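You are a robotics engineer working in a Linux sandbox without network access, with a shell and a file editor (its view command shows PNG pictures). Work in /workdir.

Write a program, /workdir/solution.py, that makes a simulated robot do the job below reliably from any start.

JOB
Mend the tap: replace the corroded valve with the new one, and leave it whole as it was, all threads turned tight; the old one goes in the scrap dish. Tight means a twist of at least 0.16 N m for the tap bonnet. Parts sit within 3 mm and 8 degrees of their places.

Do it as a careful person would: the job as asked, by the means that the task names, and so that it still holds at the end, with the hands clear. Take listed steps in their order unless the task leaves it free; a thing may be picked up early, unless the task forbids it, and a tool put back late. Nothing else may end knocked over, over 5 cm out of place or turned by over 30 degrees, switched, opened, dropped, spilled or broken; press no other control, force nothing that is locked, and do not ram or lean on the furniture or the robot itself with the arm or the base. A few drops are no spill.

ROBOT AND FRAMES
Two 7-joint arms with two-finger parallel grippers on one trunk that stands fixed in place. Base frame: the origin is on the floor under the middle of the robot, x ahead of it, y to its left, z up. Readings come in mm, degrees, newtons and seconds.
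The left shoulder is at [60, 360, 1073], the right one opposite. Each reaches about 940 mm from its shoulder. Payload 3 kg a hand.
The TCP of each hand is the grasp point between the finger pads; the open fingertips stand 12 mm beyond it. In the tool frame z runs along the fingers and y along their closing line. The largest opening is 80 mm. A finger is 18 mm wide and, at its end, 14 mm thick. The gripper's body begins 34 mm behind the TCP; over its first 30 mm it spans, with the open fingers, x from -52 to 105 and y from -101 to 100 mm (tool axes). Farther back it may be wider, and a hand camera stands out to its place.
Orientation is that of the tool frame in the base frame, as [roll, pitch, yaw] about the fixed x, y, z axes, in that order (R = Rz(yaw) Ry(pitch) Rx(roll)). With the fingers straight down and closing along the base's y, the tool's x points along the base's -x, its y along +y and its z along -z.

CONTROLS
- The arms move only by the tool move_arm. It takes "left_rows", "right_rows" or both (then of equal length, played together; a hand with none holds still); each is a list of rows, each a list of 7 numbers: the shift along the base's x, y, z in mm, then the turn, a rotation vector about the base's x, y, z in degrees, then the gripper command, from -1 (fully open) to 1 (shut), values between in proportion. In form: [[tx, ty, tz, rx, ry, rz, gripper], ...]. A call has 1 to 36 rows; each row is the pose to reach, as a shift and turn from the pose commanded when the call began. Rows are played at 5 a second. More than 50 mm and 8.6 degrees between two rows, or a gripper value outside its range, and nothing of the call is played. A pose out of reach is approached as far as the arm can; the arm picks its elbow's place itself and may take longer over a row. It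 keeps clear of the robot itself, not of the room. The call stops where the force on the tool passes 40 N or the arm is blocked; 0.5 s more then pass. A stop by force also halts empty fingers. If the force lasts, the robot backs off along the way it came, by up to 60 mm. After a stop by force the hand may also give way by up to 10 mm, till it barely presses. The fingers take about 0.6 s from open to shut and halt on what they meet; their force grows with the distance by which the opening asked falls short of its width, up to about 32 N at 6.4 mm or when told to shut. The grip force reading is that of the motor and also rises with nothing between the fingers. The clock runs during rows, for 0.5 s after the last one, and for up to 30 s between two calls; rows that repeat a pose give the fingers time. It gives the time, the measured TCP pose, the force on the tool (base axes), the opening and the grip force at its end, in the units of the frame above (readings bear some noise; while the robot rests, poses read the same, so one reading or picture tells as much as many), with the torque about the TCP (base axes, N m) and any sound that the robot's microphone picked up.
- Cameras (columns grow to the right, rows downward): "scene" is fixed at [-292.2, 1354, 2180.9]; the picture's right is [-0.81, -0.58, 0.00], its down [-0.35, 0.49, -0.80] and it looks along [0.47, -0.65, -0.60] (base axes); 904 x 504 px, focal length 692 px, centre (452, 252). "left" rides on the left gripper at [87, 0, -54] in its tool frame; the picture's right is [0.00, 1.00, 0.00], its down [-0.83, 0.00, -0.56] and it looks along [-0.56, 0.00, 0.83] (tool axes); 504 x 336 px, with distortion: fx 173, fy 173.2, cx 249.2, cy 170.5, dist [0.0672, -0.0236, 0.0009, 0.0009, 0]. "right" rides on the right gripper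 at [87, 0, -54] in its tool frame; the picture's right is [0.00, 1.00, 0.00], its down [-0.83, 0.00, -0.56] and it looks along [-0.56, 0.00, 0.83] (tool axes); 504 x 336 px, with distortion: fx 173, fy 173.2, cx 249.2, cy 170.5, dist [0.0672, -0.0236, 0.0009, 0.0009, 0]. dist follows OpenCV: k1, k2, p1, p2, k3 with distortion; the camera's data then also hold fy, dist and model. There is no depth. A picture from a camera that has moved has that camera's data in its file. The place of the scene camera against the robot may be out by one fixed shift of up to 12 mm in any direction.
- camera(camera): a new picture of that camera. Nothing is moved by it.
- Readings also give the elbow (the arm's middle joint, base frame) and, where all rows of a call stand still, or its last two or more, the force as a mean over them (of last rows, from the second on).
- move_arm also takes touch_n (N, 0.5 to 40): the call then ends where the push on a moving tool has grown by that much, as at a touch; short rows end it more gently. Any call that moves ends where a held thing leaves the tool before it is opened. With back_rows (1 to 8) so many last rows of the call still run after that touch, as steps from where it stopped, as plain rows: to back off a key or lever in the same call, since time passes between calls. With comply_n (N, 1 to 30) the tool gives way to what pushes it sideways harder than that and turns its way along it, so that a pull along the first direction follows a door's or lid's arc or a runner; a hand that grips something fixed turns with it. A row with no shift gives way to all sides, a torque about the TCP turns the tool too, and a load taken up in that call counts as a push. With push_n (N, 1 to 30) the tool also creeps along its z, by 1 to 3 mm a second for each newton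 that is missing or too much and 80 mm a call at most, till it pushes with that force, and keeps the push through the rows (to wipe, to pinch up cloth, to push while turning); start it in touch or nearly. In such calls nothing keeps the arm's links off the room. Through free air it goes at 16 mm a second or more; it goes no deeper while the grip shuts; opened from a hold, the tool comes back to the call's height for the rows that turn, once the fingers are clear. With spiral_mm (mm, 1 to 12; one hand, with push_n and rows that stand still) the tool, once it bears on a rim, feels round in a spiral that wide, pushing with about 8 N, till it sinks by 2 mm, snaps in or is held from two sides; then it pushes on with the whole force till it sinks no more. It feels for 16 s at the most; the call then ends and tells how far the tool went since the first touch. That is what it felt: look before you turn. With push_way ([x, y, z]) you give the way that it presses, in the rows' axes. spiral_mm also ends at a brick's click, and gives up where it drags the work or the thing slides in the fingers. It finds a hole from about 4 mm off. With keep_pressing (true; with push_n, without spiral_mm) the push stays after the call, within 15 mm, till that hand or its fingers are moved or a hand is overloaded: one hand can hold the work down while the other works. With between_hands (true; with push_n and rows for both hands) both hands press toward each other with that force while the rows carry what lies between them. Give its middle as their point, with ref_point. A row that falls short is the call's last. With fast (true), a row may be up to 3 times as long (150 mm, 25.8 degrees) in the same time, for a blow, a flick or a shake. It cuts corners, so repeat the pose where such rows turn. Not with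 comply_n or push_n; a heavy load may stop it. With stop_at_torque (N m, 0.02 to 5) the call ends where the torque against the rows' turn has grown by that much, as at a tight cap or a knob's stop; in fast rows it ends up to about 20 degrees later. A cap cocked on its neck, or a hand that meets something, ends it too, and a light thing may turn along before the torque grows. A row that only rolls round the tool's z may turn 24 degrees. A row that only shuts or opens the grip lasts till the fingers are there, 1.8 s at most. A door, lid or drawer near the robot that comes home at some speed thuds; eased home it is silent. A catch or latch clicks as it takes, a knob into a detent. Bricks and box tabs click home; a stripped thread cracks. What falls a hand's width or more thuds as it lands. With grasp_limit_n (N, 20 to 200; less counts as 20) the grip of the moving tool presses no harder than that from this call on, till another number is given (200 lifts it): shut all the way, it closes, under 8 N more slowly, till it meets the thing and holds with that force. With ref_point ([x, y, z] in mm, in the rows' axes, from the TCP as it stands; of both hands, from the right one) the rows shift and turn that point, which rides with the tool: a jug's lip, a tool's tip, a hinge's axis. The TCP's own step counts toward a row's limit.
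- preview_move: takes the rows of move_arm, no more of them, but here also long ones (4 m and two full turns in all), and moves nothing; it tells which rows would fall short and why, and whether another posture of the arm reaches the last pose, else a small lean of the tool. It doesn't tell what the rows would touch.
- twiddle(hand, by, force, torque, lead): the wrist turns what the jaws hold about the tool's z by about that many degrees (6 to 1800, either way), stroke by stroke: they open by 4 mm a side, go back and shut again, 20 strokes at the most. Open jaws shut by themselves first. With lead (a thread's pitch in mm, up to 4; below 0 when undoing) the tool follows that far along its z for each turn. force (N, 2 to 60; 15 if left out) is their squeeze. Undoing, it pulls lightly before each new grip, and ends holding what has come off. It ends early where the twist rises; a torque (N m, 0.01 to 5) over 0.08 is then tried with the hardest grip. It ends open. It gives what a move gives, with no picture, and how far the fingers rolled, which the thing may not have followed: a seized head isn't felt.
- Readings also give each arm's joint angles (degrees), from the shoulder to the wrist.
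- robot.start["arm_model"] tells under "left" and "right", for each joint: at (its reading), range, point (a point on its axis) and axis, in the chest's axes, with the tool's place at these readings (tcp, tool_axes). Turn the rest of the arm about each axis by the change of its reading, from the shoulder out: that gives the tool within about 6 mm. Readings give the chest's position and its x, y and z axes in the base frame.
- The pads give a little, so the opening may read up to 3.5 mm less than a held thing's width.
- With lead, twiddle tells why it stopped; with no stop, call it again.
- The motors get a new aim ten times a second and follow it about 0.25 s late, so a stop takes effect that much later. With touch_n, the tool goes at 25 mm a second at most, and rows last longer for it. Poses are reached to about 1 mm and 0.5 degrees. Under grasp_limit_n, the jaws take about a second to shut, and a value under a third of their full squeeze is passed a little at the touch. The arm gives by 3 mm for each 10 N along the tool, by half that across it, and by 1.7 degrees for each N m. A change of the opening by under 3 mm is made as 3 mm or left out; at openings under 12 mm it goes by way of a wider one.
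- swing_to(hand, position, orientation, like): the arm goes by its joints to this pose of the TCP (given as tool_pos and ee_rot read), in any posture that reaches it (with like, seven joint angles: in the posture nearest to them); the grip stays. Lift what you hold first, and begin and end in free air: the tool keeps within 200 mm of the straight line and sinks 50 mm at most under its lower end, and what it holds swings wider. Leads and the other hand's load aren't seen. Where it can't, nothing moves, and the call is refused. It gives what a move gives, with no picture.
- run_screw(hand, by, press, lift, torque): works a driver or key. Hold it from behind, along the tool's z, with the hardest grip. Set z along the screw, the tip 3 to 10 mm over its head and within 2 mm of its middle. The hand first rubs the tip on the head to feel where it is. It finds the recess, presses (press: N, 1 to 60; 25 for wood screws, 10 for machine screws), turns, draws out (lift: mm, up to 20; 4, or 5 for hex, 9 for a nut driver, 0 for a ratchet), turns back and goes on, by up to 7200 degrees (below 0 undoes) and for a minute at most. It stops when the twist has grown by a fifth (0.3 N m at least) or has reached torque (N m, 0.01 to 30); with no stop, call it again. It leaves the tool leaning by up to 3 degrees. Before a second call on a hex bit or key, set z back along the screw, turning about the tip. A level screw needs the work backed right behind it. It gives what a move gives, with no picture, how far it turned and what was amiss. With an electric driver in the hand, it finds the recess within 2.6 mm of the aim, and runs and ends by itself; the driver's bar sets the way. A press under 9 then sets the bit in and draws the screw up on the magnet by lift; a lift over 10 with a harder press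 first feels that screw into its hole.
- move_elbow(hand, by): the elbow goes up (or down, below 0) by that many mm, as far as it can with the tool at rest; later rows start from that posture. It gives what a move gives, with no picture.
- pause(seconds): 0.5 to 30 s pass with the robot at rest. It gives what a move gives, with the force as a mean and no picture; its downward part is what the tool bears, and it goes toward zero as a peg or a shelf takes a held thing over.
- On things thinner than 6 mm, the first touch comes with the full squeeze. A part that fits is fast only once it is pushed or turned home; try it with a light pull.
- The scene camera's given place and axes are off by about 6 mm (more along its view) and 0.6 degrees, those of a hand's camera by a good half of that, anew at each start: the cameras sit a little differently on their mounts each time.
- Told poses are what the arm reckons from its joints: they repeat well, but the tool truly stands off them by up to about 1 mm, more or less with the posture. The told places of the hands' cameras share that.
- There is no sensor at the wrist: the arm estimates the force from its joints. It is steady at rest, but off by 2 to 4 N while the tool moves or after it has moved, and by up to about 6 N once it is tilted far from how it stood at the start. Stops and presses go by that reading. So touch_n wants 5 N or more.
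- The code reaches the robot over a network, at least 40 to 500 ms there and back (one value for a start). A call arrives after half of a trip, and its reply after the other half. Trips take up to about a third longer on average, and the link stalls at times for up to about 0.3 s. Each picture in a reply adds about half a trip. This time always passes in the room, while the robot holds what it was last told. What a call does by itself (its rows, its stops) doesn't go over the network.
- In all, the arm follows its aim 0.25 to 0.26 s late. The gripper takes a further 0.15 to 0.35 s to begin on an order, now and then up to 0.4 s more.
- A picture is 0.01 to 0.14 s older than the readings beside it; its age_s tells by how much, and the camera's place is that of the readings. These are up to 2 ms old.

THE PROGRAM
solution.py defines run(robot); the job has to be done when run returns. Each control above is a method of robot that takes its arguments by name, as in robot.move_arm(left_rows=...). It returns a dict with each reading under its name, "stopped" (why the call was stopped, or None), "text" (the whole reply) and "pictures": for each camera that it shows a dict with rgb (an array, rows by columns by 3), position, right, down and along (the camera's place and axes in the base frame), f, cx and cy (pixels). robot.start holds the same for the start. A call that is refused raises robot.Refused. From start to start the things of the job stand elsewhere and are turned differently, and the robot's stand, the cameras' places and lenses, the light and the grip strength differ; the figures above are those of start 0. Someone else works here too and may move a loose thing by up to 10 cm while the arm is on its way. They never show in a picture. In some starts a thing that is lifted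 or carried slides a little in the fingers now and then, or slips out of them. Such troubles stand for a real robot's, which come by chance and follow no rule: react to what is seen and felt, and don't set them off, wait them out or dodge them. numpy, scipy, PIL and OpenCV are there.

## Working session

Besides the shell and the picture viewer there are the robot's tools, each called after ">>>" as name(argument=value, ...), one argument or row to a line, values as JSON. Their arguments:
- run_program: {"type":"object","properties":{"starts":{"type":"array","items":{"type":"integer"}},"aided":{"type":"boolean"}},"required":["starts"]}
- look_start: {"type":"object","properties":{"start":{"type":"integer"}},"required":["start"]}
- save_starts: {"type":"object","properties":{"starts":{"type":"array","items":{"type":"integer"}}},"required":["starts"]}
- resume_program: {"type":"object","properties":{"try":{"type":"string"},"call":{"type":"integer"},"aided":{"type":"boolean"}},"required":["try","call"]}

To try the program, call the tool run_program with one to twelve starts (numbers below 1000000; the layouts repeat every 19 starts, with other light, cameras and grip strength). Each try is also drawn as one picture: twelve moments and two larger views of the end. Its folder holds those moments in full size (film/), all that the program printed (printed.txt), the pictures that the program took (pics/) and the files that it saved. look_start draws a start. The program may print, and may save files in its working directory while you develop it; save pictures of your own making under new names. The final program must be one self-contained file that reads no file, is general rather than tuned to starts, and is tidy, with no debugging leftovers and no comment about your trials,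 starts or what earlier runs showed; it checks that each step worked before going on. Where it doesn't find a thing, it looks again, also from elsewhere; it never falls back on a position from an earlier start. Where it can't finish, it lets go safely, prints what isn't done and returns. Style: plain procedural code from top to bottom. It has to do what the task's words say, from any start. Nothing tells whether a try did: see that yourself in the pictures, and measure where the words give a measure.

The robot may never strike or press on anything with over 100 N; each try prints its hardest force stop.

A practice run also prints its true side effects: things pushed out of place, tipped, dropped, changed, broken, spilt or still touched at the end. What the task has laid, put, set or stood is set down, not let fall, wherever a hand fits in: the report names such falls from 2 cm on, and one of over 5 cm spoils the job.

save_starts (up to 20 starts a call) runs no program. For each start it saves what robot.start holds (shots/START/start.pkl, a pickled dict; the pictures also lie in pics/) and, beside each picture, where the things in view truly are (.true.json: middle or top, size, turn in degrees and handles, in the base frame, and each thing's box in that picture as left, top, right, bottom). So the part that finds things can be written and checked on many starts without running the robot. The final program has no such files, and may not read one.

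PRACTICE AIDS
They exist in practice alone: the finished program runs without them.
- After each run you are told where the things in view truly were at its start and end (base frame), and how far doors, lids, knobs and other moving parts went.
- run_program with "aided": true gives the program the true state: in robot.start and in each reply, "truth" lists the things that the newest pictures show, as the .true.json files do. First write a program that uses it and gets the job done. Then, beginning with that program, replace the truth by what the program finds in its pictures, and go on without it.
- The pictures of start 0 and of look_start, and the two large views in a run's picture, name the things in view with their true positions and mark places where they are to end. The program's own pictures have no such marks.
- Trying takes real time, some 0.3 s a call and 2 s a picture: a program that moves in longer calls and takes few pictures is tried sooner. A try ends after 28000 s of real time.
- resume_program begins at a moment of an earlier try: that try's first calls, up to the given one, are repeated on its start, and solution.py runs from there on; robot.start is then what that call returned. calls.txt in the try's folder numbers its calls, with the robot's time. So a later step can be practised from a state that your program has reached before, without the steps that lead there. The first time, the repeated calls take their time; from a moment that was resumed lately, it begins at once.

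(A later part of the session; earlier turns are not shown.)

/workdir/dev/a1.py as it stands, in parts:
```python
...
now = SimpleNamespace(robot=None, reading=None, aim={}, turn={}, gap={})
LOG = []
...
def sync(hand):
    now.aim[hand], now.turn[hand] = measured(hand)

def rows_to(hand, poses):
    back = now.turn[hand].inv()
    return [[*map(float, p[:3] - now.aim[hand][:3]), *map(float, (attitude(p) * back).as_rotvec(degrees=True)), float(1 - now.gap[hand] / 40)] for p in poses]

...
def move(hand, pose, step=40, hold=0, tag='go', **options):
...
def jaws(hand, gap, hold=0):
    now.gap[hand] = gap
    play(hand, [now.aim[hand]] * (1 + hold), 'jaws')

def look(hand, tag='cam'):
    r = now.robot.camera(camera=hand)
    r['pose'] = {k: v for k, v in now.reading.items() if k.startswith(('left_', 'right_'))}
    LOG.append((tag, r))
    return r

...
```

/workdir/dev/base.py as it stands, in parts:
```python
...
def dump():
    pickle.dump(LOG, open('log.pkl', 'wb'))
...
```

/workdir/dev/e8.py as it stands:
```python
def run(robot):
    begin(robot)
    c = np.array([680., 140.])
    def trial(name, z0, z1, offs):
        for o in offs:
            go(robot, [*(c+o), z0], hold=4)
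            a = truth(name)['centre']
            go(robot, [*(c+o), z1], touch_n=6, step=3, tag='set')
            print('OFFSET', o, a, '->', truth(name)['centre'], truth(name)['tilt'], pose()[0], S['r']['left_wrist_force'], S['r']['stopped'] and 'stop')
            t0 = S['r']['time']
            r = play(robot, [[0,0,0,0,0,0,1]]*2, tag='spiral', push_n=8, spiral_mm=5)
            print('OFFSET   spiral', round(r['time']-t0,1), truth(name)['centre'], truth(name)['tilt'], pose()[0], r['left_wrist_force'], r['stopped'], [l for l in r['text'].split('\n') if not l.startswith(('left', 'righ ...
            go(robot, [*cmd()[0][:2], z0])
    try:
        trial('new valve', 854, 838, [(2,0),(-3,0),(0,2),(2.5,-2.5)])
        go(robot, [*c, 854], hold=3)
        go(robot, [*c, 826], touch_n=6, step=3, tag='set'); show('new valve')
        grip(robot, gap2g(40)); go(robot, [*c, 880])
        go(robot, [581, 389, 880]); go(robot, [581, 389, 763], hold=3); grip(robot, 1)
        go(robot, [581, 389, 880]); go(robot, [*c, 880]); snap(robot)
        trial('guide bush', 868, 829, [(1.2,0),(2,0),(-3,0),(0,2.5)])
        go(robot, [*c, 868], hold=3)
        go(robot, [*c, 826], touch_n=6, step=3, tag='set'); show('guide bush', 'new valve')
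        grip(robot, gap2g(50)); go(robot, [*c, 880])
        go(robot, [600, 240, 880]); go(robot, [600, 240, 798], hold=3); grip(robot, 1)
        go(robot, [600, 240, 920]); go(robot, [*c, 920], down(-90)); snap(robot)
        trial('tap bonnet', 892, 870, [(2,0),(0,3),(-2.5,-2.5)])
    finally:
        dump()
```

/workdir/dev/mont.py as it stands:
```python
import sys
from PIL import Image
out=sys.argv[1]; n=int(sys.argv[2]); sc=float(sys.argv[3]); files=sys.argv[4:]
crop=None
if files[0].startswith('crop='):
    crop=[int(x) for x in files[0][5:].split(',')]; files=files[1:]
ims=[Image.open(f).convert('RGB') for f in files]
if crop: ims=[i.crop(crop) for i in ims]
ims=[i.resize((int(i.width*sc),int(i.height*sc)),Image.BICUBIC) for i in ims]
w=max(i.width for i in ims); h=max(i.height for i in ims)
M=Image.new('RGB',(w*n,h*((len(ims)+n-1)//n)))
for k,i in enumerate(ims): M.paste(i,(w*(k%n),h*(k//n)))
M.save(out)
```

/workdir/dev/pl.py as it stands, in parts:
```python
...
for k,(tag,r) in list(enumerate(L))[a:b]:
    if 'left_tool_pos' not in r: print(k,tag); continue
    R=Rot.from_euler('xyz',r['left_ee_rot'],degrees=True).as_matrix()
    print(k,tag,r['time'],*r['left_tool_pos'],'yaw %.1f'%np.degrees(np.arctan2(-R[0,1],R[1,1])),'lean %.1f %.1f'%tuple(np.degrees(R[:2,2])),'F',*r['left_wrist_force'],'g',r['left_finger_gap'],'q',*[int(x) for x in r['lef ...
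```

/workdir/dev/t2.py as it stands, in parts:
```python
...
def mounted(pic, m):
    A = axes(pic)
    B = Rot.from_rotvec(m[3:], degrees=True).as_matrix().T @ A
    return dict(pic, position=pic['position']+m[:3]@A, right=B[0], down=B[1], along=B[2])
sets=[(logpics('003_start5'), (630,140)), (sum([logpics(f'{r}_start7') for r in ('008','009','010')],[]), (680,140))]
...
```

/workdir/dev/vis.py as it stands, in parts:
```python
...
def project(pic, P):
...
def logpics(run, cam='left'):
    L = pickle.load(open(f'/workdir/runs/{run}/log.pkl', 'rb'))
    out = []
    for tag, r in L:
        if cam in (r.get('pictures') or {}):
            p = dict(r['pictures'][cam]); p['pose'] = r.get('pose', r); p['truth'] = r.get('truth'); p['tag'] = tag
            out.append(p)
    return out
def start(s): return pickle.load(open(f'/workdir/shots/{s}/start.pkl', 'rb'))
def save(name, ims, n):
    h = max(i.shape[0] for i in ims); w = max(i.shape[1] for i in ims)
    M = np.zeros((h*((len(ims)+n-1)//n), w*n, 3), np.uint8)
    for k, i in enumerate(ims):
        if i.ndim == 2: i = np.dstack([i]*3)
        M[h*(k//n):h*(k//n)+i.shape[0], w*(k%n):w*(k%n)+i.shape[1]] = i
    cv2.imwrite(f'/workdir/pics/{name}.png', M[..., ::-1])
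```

View /workdir/pics/a.png

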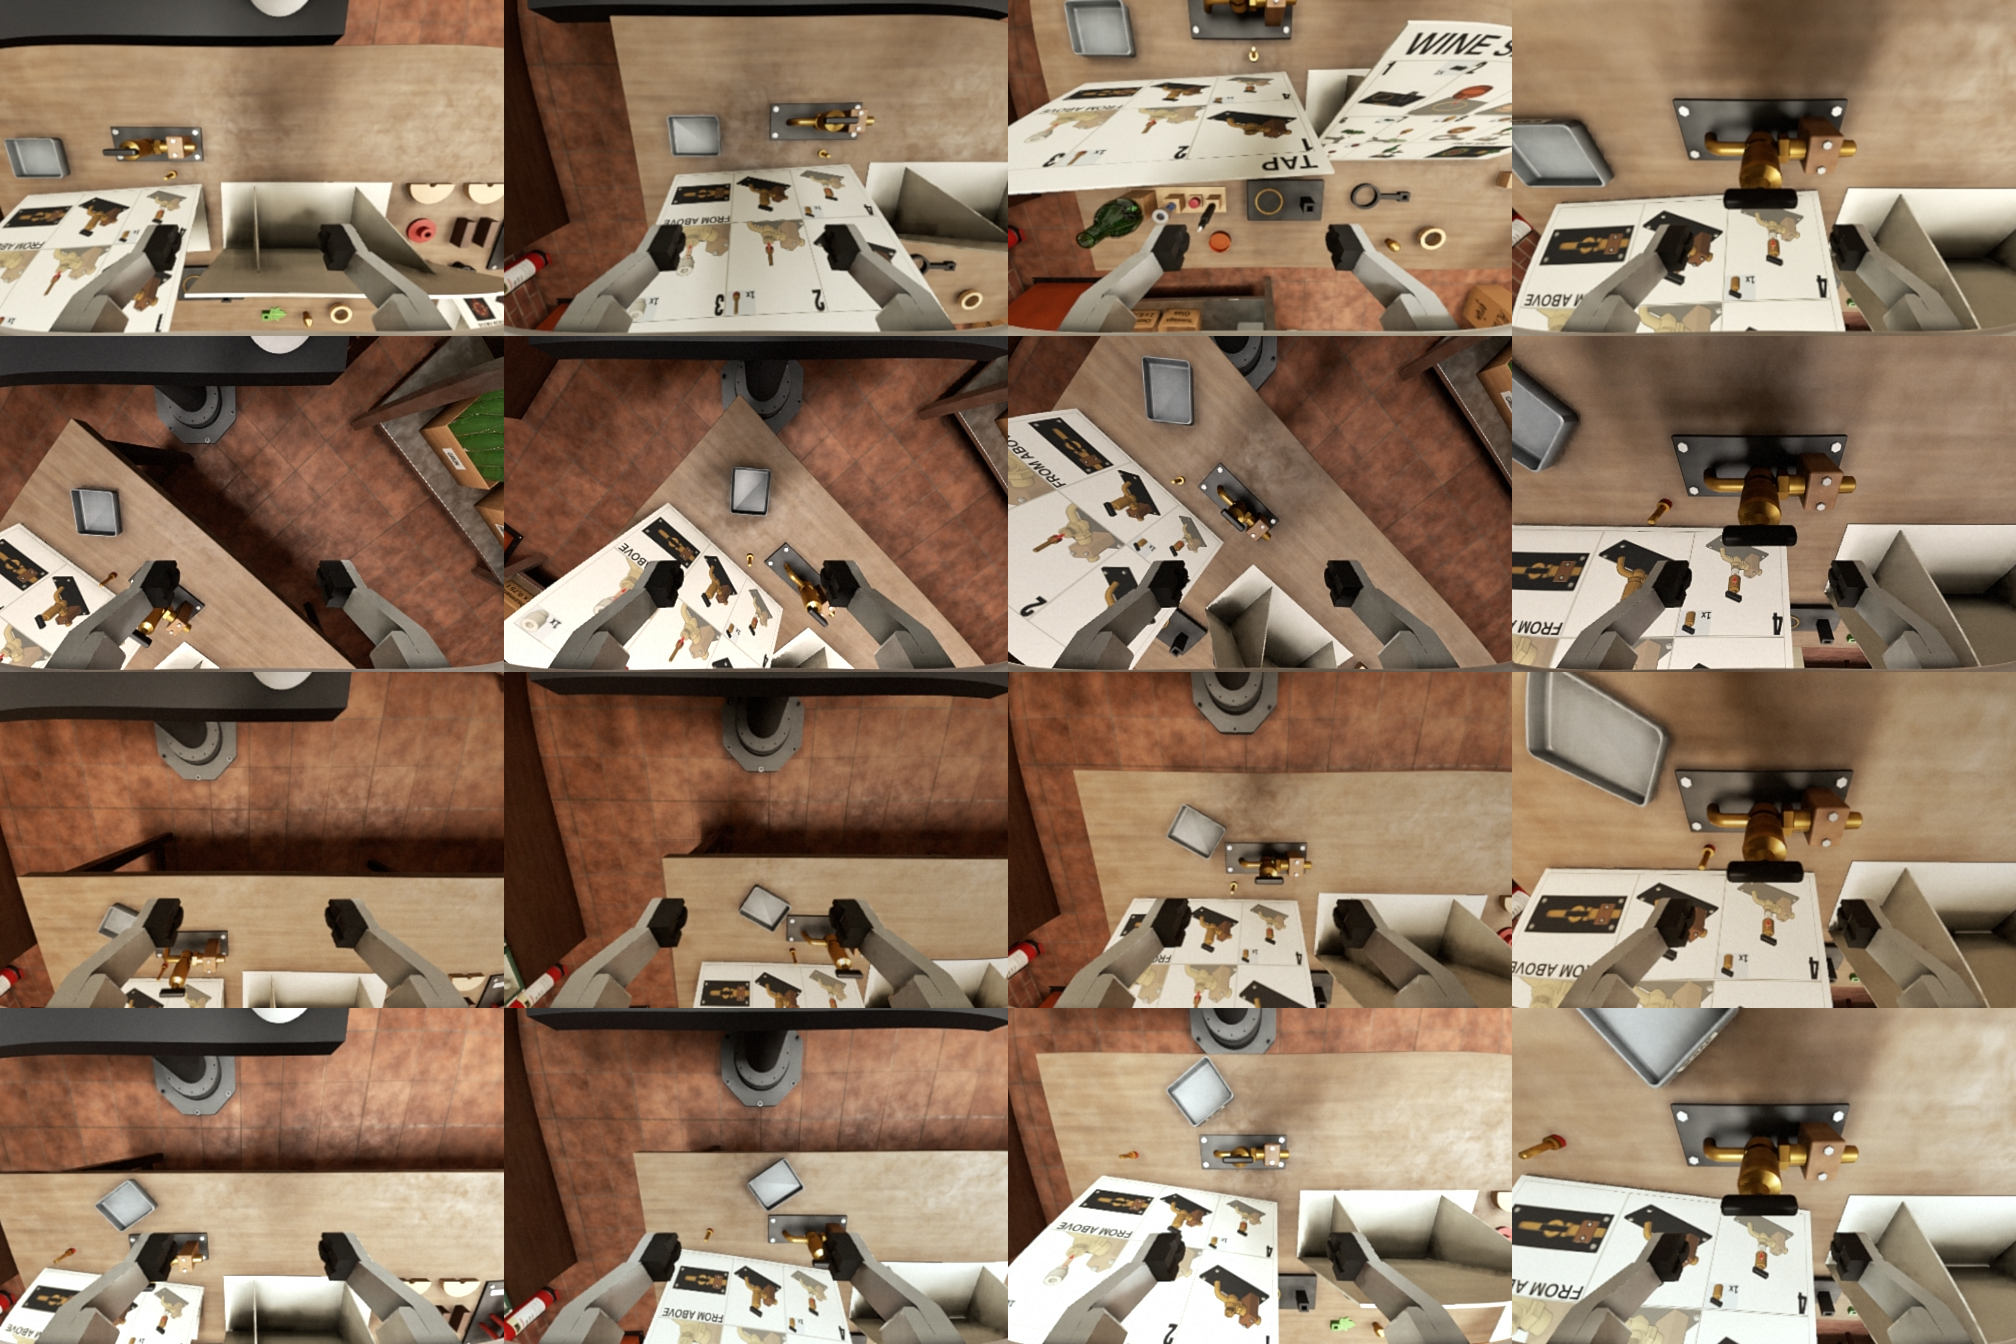

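```bash
cd /workdir/dev; cat > t4.py <<'E'
from vis import *
ims=[]
P=logpics('008_start7'); Q=logpics('009_start7'); R=logpics('010_start7'); A=logpics('016_start23'); B=logpics('016_start22')
for p in (Q[5],R[0],R[1],R[5],R[8],A[4],B[8],B[6]):
    f=cv2.GaussianBlur(p['rgb'].astype(np.float32),(0,0),.7)+6
    L=np.log(f); u=L[...,0]-L[...,1]; v=L[...,1]-L[...,2]
    u0,v0=np.median(u[:150]),np.median(v[:150])
    ims+=[p['rgb'],np.clip(128+(u-u0)*400,0,255).astype(np.uint8),np.clip(128+(v-v0)*300,0,255).astype(np.uint8)]
save('a',ims,3)
E
python t4.py
```

```text
(no output)
```

View /workdir/pics/a.png

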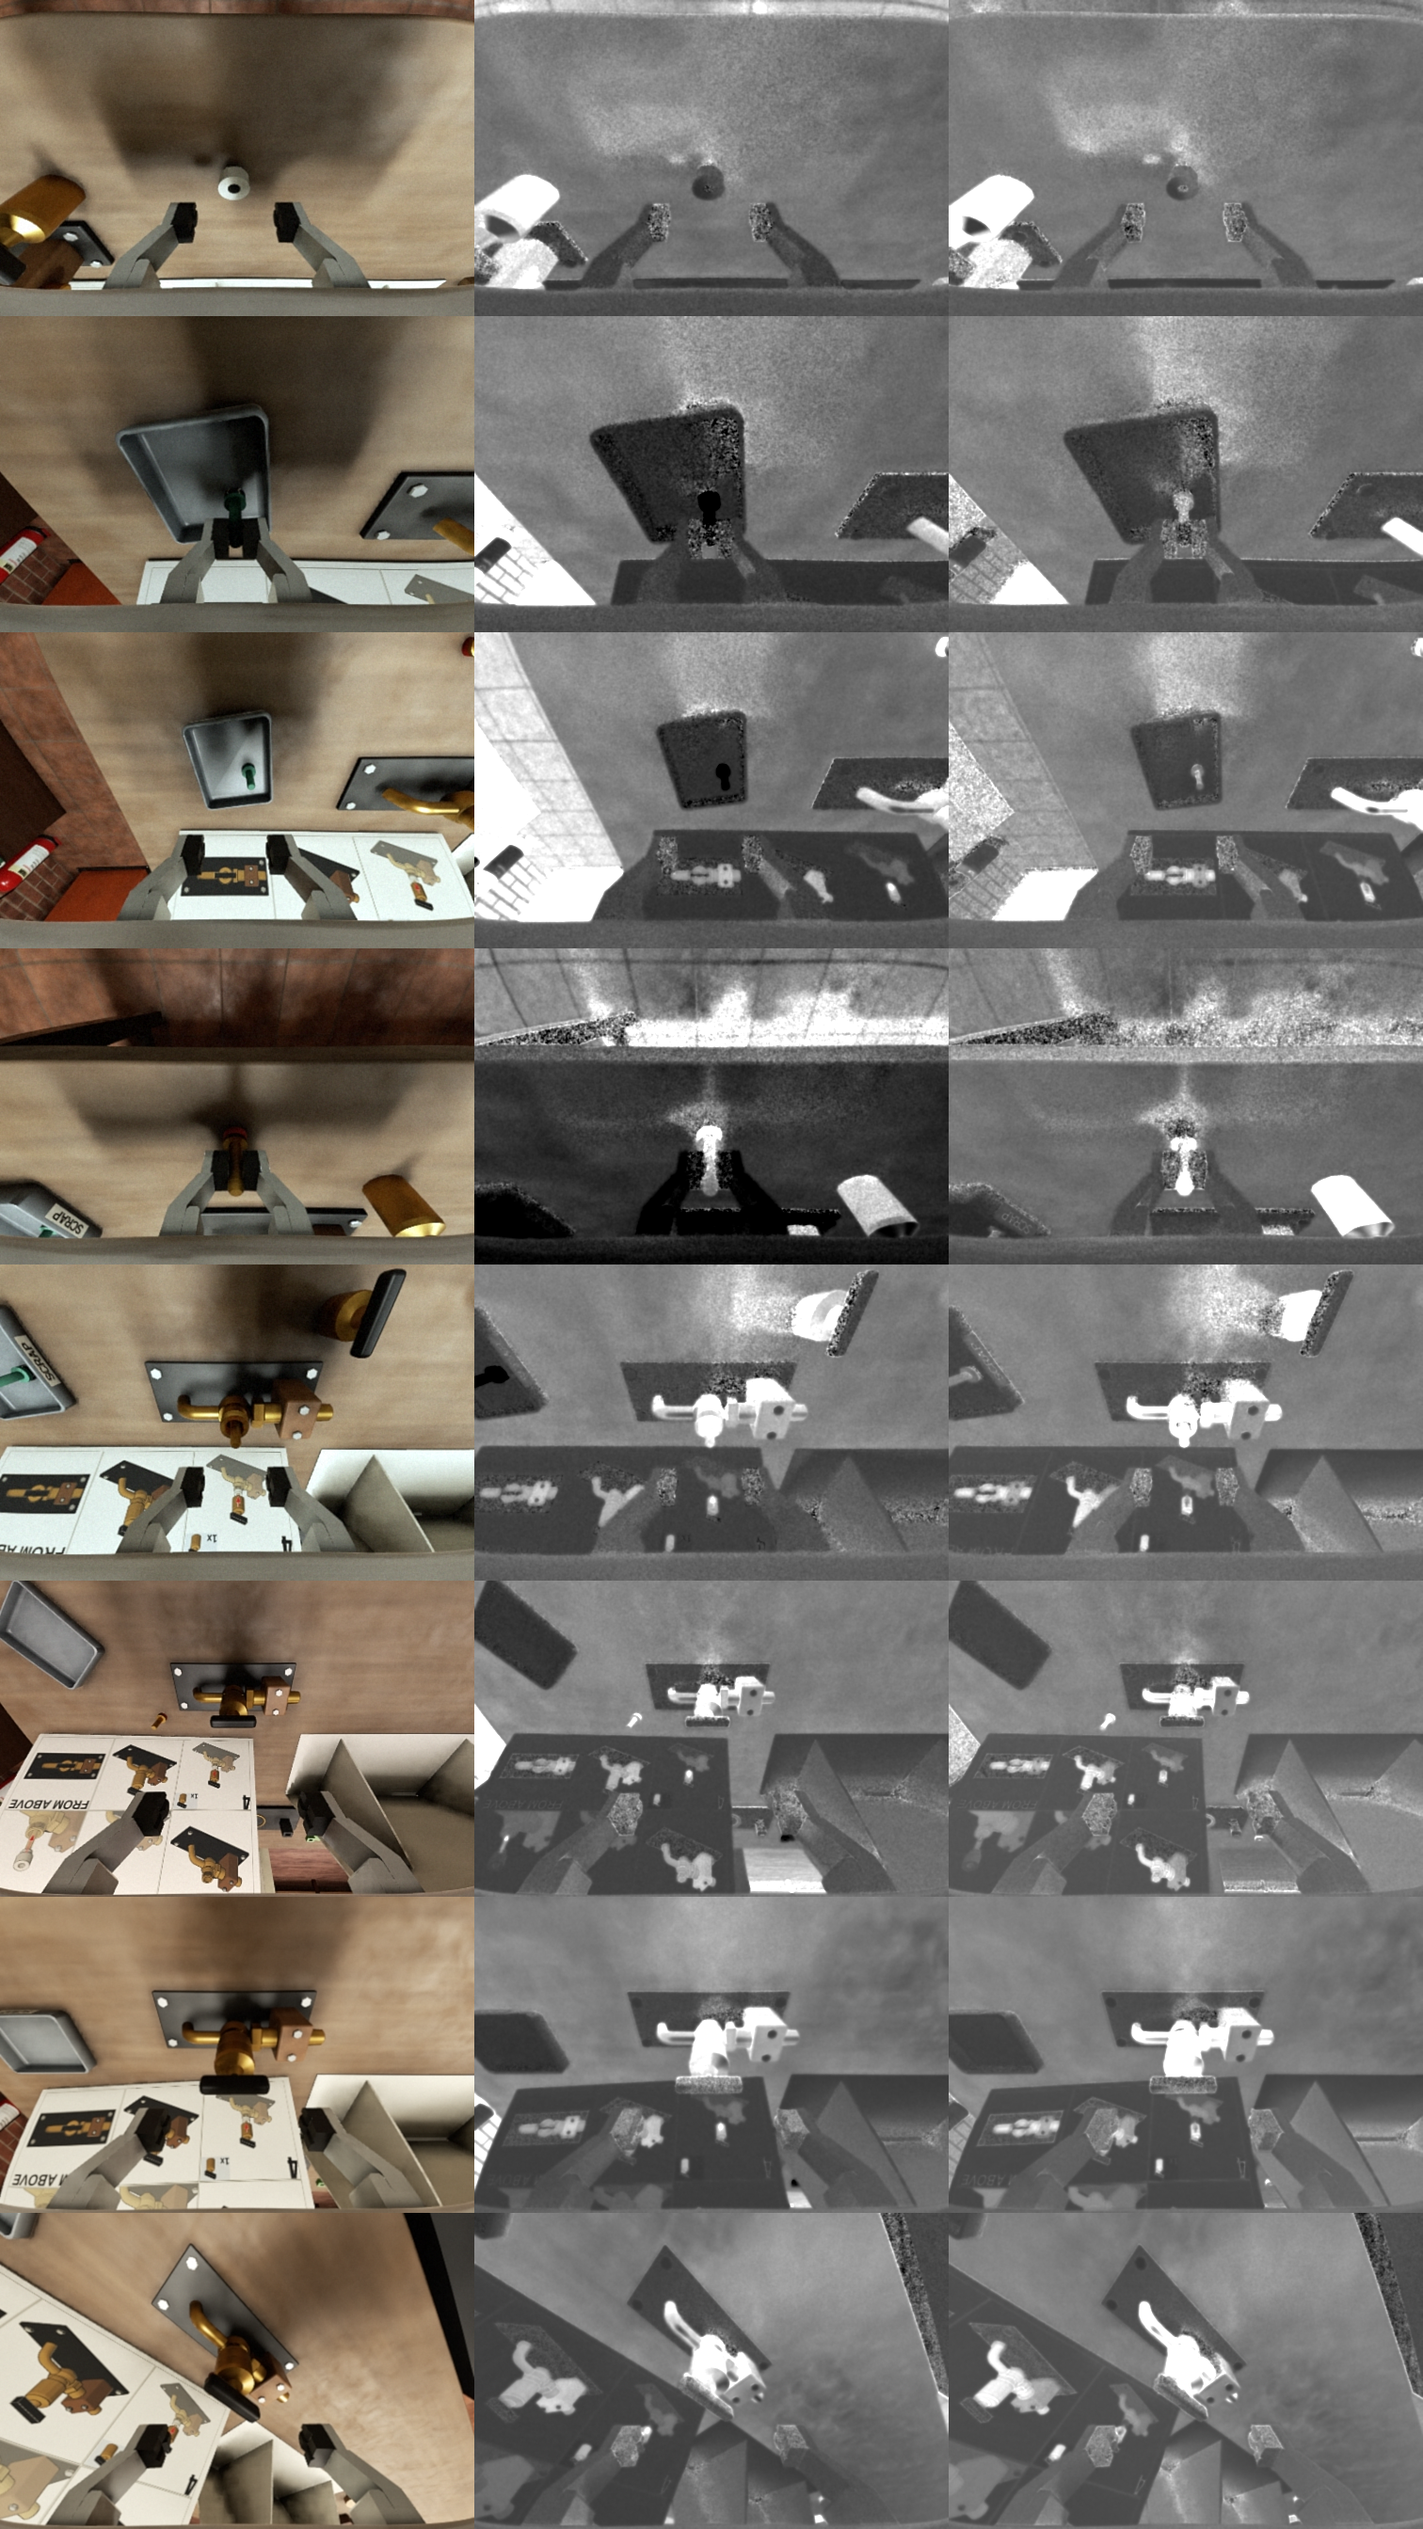

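```bash
cd /workdir/dev; python - <<'E'
from vis import *
st=start(0); m=st['arm_model']['left']
print(m if not isinstance(m,dict) else json.dumps(m,default=lambda x:np.round(x,3).tolist()))
E
sed -n '1,/^def run/p' a1.py | head -n -1 > a2.py; cat >> a2.py <<'E'
def note(hand, tag): LOG.append((tag, now.reading))
def run(robot):
    now.robot, now.reading = robot, robot.start
    try:
        for hand in ('left', 'right'):
            sync(hand); now.gap[hand] = 80
        move('right', [380, -480, 1150, 0, 0])
        move('left', [500, 200, 1100, 0, 0])
        for p in ([802,59,784,0,0],[815,50,784,0,0],[830,45,784,0,0],[830,45,784,-20,10],[860,35,784,-20,20],[900,20,784,-20,30],[900,20,784,-200,-30],[260,200,775,0,0],[260,200,775,-90,0],[260,200,775,90,0],[280,-30,775,90,0],[280,90,775,0,30],[280,90,775,0,-30]):
            a = now.aim['left']; p = np.array(p, float); q = p.copy(); q[2] = 900
            r = robot.preview_move(left_rows=rows_to('left', [a+(q-a)*k/3 for k in (1,2,3)] + [p]))
            print(p, {k: v for k, v in r.items() if k != 'pictures'})
        move('left', [520, 120, 1200, 0, 0]); jaws('left', 30)
        move('right', [520, -260, 1100, 90, 56], hold=2); look('right')
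        move('left', [520, 120, 1200, -90, 0], hold=2); look('right')
        move('left', [520, 120, 1200, 90, 0], hold=2); look('right')
        move('left', [520, 0, 1150, 90, 0], hold=2); look('right')
        move('left', [520, 0, 1150, 0, 0], hold=2); look('right')
        move('left', [520, 0, 1150, -90, 0], hold=2); look('right'); look('scene')
    finally:
        pickle.dump(LOG, open('log.pkl', 'wb'))
E
cp a2.py ../solution.py
```

```text
{"at": [10.03, -17.98, 8.03, 140.71, 2.96, 57.1, 16.09], "range": [[-164.0, 164.0], [-99.0, 99.0], [-164.0, 164.0], [6.0, 174.0], [-164.0, 164.0], [-33.0, 179.0], [-209.0, 119.0]], "point": [[60.0, 360.0, 0.0], [60.0, 360.0, 0.0], [-36.0, 377.0, 300.6], [38.5, 352.1, 325.8], [390.2, 246.4, 186.7], [390.2, 246.4, 186.7], [474.8, 222.0, 79.7]], "axis": [[0.0, 0.0, -1.0], [0.1741, 0.9847, 0.0], [0.3039, -0.0537, -0.9512], [0.3032, 0.952, 0.0431], [-0.8072, 0.2325, 0.5425], [0.2766, 0.961, -0.0003], [-0.0007, 0.0005, 1.0]], "slides": [false, false, false, false, false, false, false], "tcp": [474.9, 221.9, -20.3], "tool_axes": [[-1.0, -0.0005, -0.0007], [-0.0005, 1.0, -0.0005], [0.0007, -0.0005, -1.0]]}
```

>>> run_program(
  starts=[0],
  aided=true,
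)

```text
start 0: the program ran to its end; ended at 26 s after 31 calls; force stops 0; side effects: none; picture: runs/017_start0/film.png
truly, at the start (base frame, mm): new valve middle [651.0, 87.0, 762.0], turned -177.0 degrees; tap bonnet middle [730.0, 140.0, 842.0], turned -90.0 degrees; scrap top [684.0, -100.0, 744.0], turned -83.0 degrees; scrap dish middle [684.0, -100.0, 751.0], turned -83.0 degrees
truly, at the end (base frame, mm): new valve middle [651.0, 87.0, 762.0], turned -177.0 degrees; tap bonnet middle [730.0, 140.0, 842.0], turned -90.0 degrees; scrap top [684.0, -100.0, 744.0], turned -83.0 degrees; scrap dish middle [684.0, -100.0, 751.0], turned -83.0 degrees
: 0, 'foot_top_z': [740.0, 784.0]}, {'name': 'tap bonnet', 'centre': [730.0, 140.0, 842.0], 'size': [52.0, 36.0, 64.0], 'yaw': -90.0, 'tilt': 0, 'foot_top_z': [810.0, 874.0]}, {'name': 'scrap', 'top': [684.0, -100.0, 744.0], 'size': [104.0, 84.0], 'yaw': -83.0}]}
[260. 200. 775.  90.   0.] {'stopped': None, 'text': 'left hand would fall short: row 4 (row 4: joint 2, 4 at its end (1 is at the shoulder); short by 105.0 mm and 0.0 degrees; another posture of the arm reaches the last pose)', 'left hand would fall short': 'row 4 (row 4: joint 2, 4 at its end (1 is at the shoulder); short by 105.0 mm and 0.0 degrees; another posture of the arm reaches the last pose)', 'truth': [{'name': 'new valve', 'centre': [651.0, 87.0, 762.0], 'size': [17.0, 17.0, 44.0], 'yaw': -177.0, 'tilt': 0, 'foot_top_z': [740.0, 784.0]}, {'name': 'tap bonnet', 'centre': [730.0, 140.0, 842.0], 'size': [52.0, 36.0, 64.0], 'yaw': -90.0, 'tilt': 0, 'foot_top_z': [810.0, 874.0]}, {'name': 'scrap', 'top': [684.0, -100.0, 744.0], 'size': [104.0, 84.0], 'yaw': -83.0}]}
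[280. -30. 775.  90.   0.] {'stopped': None, 'text': 'every row is in reach', 'every row is in reach': '', 'truth': [{'name': 'new valve', 'centre': [651.0, 87.0, 762.0], 'size': [17.0, 17.0, 44.0], 'yaw': -177.0, 'tilt': 0, 'foot_top_z': [740.0, 784.0]}, {'name': 'tap bonnet', 'centre': [730.0, 140.0, 842.0], 'size': [52.0, 36.0, 64.0], 'yaw': -90.0, 'tilt': 0, 'foot_top_z': [810.0, 874.0]}, {'name': 'scrap', 'top': [684.0, -100.0, 744.0], 'size': [104.0, 84.0], 'yaw': -83.0}]}
[280.  90. 775.   0.  30.] {'stopped': None, 'text': 'every row is in reach', 'every row is in reach': '', 'truth': [{'name': 'new valve', 'centre': [651.0, 87.0, 762.0], 'size': [17.0, 17.0, 44.0], 'yaw': -177.0, 'tilt': 0, 'foot_top_z': [740.0, 784.0]}, {'name': 'tap bonnet', 'centre': [730.0, 140.0, 842.0], 'size': [52.0, 36.0, 64.0], 'yaw': -90.0, 'tilt': 0, 'foot_top_z': [810.0, 874.0]}, {'name': 'scrap', 'top': [684.0, -100.0, 744.0], 'size': [104.0, 84.0], 'yaw': -83.0}]}
[280.  90. 775.   0. -30.] {'stopped': None, 'text': 'every row is in reach', 'every row is in reach': '', 'truth': [{'name': 'new valve', 'centre': [651.0, 87.0, 762.0], 'size': [17.0, 17.0, 44.0], 'yaw': -177.0, 'tilt': 0, 'foot_top_z': [740.0, 784.0]}, {'name': 'tap bonnet', 'centre': [730.0, 140.0, 842.0], 'size': [52.0, 36.0, 64.0], 'yaw': -90.0, 'tilt': 0, 'foot_top_z': [810.0, 874.0]}, {'name': 'scrap', 'top': [684.0, -100.0, 744.0], 'size': [104.0, 84.0], 'yaw': -83.0}]}
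```

```bash
cd /workdir; sed -E "s/\{'stopped': None, 'text': //; s/', '(left hand|every row).*//" runs/017_start0/printed.txt | cut -c1-330; python dev/mont.py pics/a.png 3 1.3 $(ls runs/017_start0/pics/*right.png | tail -6)
```

```text
[802.  59. 784.   0.   0.] 'every row is in reach
[815.  50. 784.   0.   0.] 'left hand would fall short: row 3, 4 (row 3: the arm is stretched; short by 11.0 mm and 0.0 degrees; no clear posture reaches the last pose from here; it does with the tool turned by [0.0, -30.0, 0.0] degrees about the base axes)
[830.  45. 784.   0.   0.] 'left hand would fall short: row 3, 4 (row 3: the arm is stretched; short by 30.0 mm and 0.0 degrees; no clear posture reaches the last pose from here)
[830.  45. 784. -20.  10.] 'every row is in reach
[860.  35. 784. -20.  20.] 'every row is in reach
[900.  20. 784. -20.  30.] 'left hand would fall short: row 3, 4 (row 3: the arm is stretched; short by 10.0 mm and 1.0 degrees; no clear posture reaches the last pose from here)
[ 900.   20.  784. -200.  -30.] 'left hand would fall short: row 3, 4 (row 3: the arm is stretched; short by 135.0 mm and 243.0 degrees; no clear posture reaches the last pose from here)
[260. 200. 775.   0.   0.] 'left hand would fall short: row 4 (row 4: joint 2, 4 at its end (1 is at the shoulder); short by 105.0 mm and 0.0 degrees; another posture of the arm reaches the last pose)
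[260. 200. 775. -90.   0.] 'left hand would fall short: row 4 (row 4: joint 2, 4 at its end (1 is at the shoulder); short by 105.0 mm and 0.0 degrees; another posture of the arm reaches the last pose)
[260. 200. 775.  90.   0.] 'left hand would fall short: row 4 (row 4: joint 2, 4 at its end (1 is at the shoulder); short by 105.0 mm and 0.0 degrees; another posture of the arm reaches the last pose)
[280. -30. 775.  90.   0.] 'every row is in reach
[280.  90. 775.   0.  30.] 'every row is in reach
[280.  90. 775.   0. -30.] 'every row is in reach
```

View /workdir/pics/a.png

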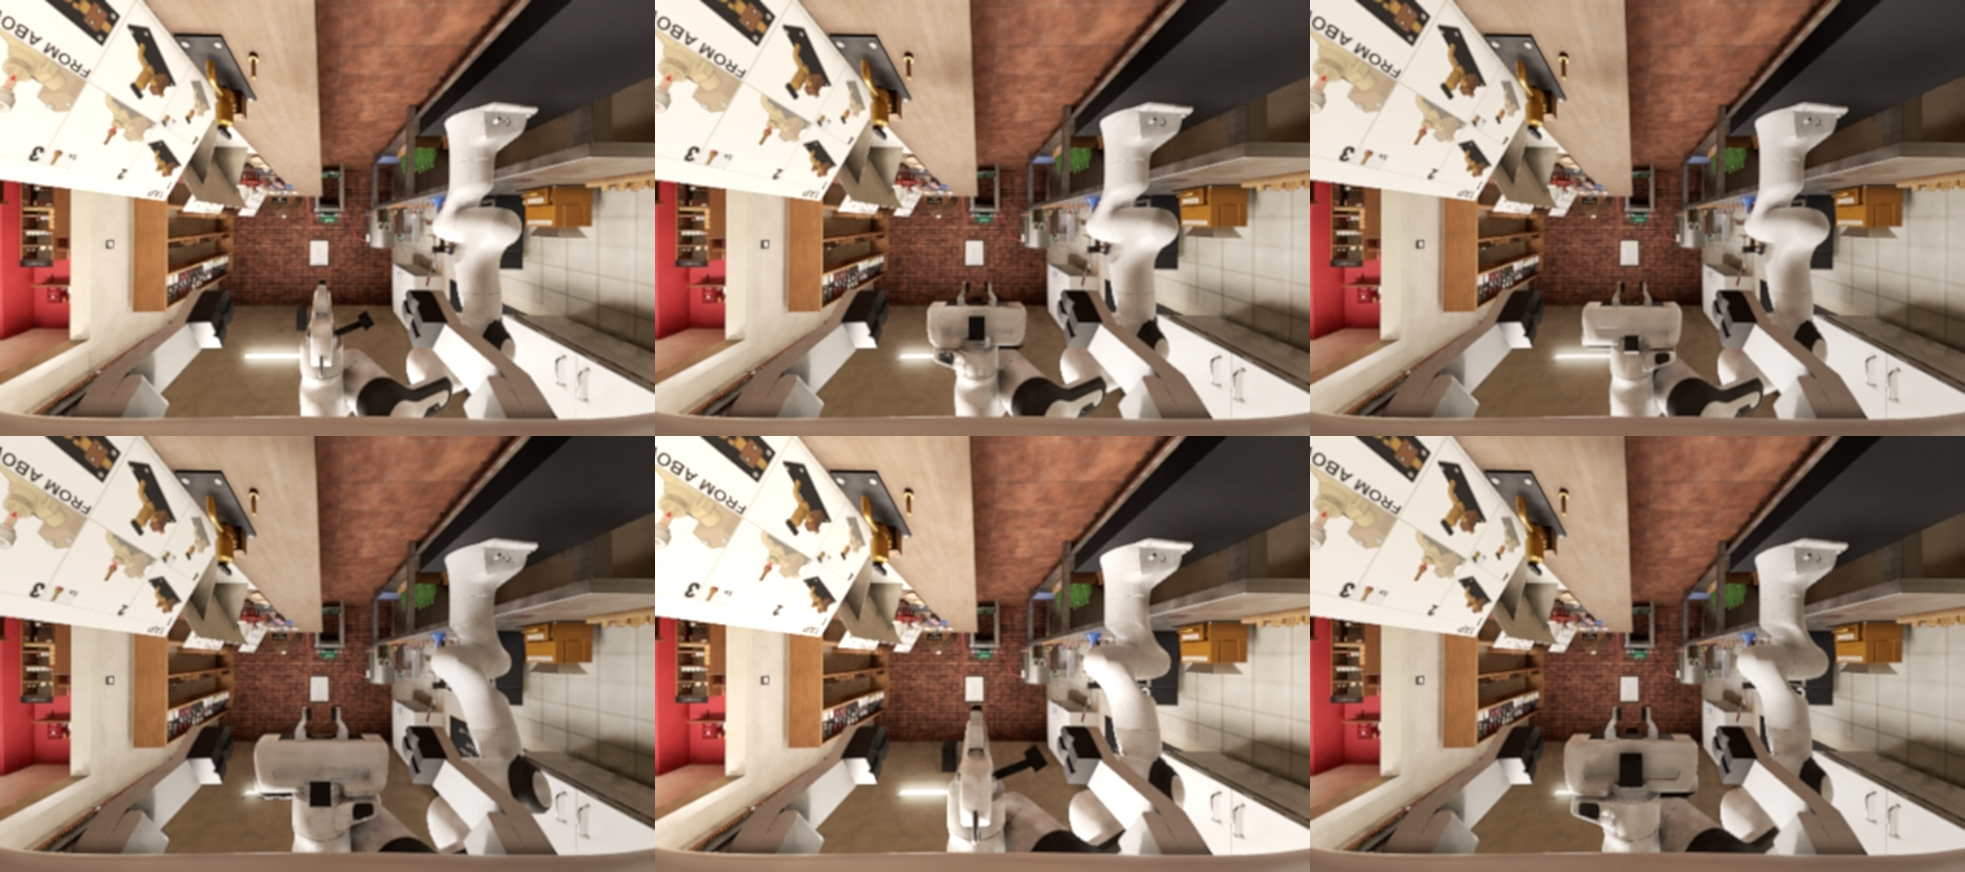

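```bash
cd /workdir/dev; cat > t5.py <<'E'
from vis import *
P=logpics('017_start0','right')
ims=[]
for p,ax,off in ((P[4],0,0),(P[5],1,-52),(P[3],1,90)):
    t=np.array(p['pose']['left_tool_pos']); R=Rot.from_euler('xyz',p['pose']['left_ee_rot'],degrees=True).as_matrix()
    a,z=np.meshgrid(np.arange(-130,130,.4),np.arange(-230,30,.4))
    Q=np.zeros(a.shape+(3,)); Q[...,ax]=a; Q[...,2]=z; Q[...,1-ax]=off
    uv=project(p,t+Q@R.T).astype(np.float32)
    im=cv2.remap(p['rgb'],uv[...,0],uv[...,1],cv2.INTER_CUBIC)
    for k in range(-120,130,20):
        x=int((k+130)/.4); cv2.line(im,(x,0),(x,650),(0,255,0) if k else (255,0,0),1); cv2.putText(im,str(k),(x,12),0,.4,(255,255,0))
    for k in range(-220,30,20):
        y=int((k+230)/.4); cv2.line(im,(0,y),(650,y),(0,255,0) if k else (255,0,0),1); cv2.putText(im,str(k),(0,y),0,.4,(255,255,0))
    ims.append(im)
save('a',ims,3)
E
python t5.py
```

```text
(no output)
```

View /workdir/pics/a.png

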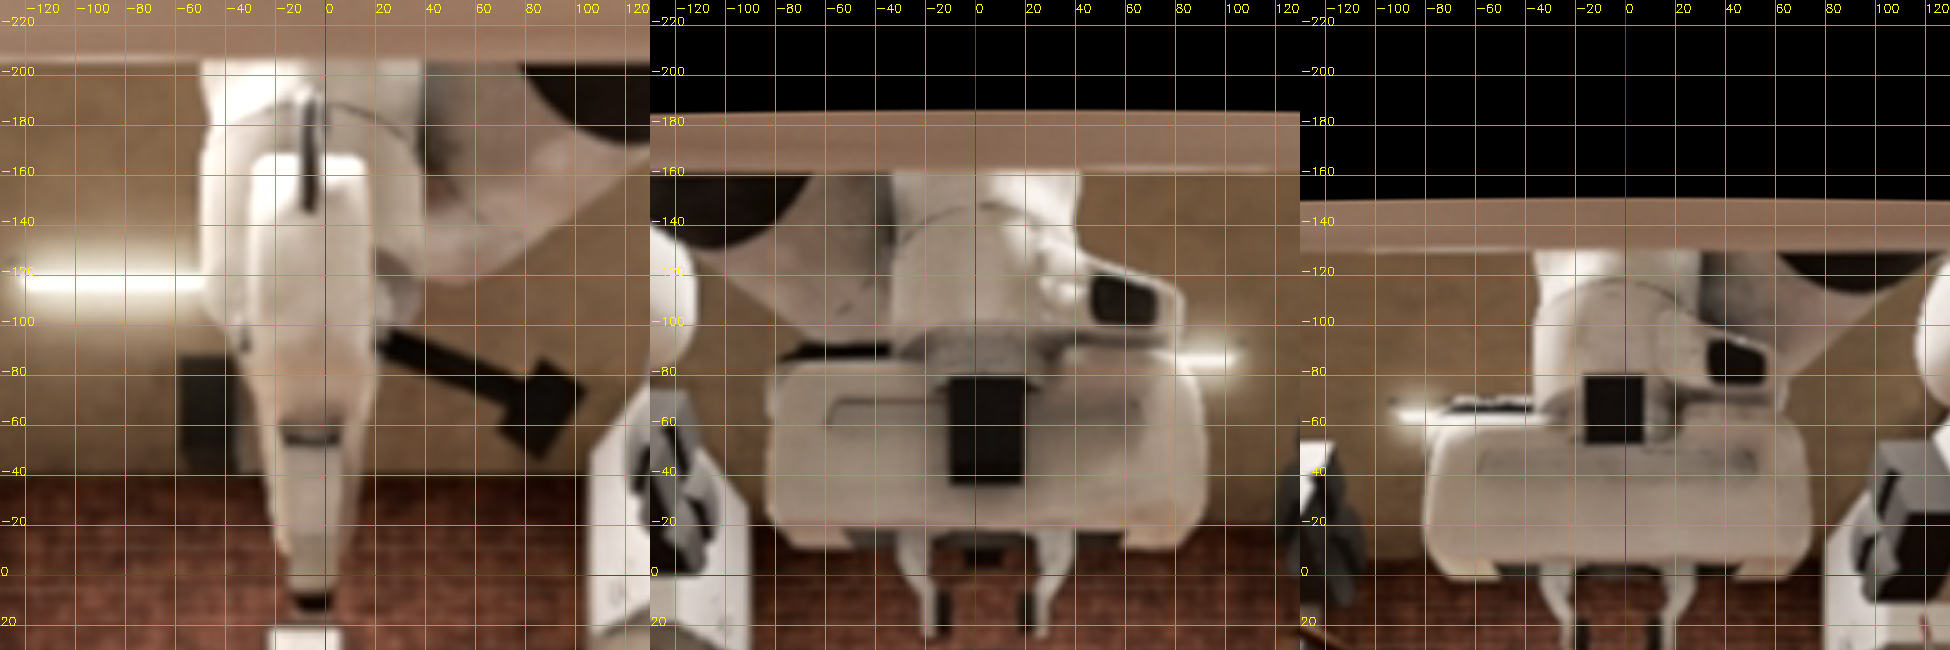

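```bash
cd /workdir/dev; cat > t6.py <<'E'
from vis import *
from t2 import mounted, x as X
m7=X[12:18]
def side(p,foot,H=80,W=34,res=.16):
    foot=np.array(foot,float); d=foot-p['position']; s=np.array([d[1],-d[0],0]); s/=np.linalg.norm(s)
    a,z=np.meshgrid(np.arange(-W,W,res),np.arange(H,-20,-res))
    Q=foot+a[...,None]*s+z[...,None]*[0,0,1.]
    uv=project(p,Q).astype(np.float32); im=cv2.remap(p['rgb'],uv[...,0],uv[...,1],cv2.INTER_CUBIC)
    im=(255*(im/255.)**.7).astype(np.uint8)
    for k in range(-30,31,10): x=int((k+W)/res); cv2.line(im,(x,0),(x,12),(0,255,0),1)
    for k in range(-10,H,10): y=int((H-k)/res); cv2.line(im,(0,y),(30,y),(0,255,0),1); cv2.putText(im,str(k),(0,y),0,.4,(255,255,0))
    return im
P=[mounted(p,m7) for r in ('008','009','010') for p in logpics(r+'_start7')]
out=[]
for name in ('new valve','tap bonnet','guide bush'):
    c=[]
    for k,p in enumerate(P):
        for t in p['truth']:
            if t['name']==name and t['foot_top_z'][0]<742:
                f=np.array([*t['centre'][:2],740.]); d=f-p['position']; uv=project(p,f+[0,0,25])
                if 25<uv[0]<480 and 20<uv[1]<290: c.append((np.linalg.norm(d[:2])/np.linalg.norm(d)**1.5,k,f))
    c.sort(key=lambda x:-x[0]); print(name,[(round(a,3),k) for a,k,f in c[:6]])
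    out+=[side(P[k],f) for a,k,f in c[:4]]
save('a',out,4)
E
python t6.py | tail -3
```

```text
new valve [(np.float64(0.061), 27), (np.float64(0.061), 26), (np.float64(0.047), 25), (np.float64(0.037), 4), (np.float64(0.03), 0), (np.float64(0.028), 1)]
tap bonnet [(np.float64(0.061), 26), (np.float64(0.061), 27), (np.float64(0.059), 17), (np.float64(0.056), 25), (np.float64(0.049), 3), (np.float64(0.044), 24)]
guide bush [(np.float64(0.066), 16), (np.float64(0.052), 17)]
```

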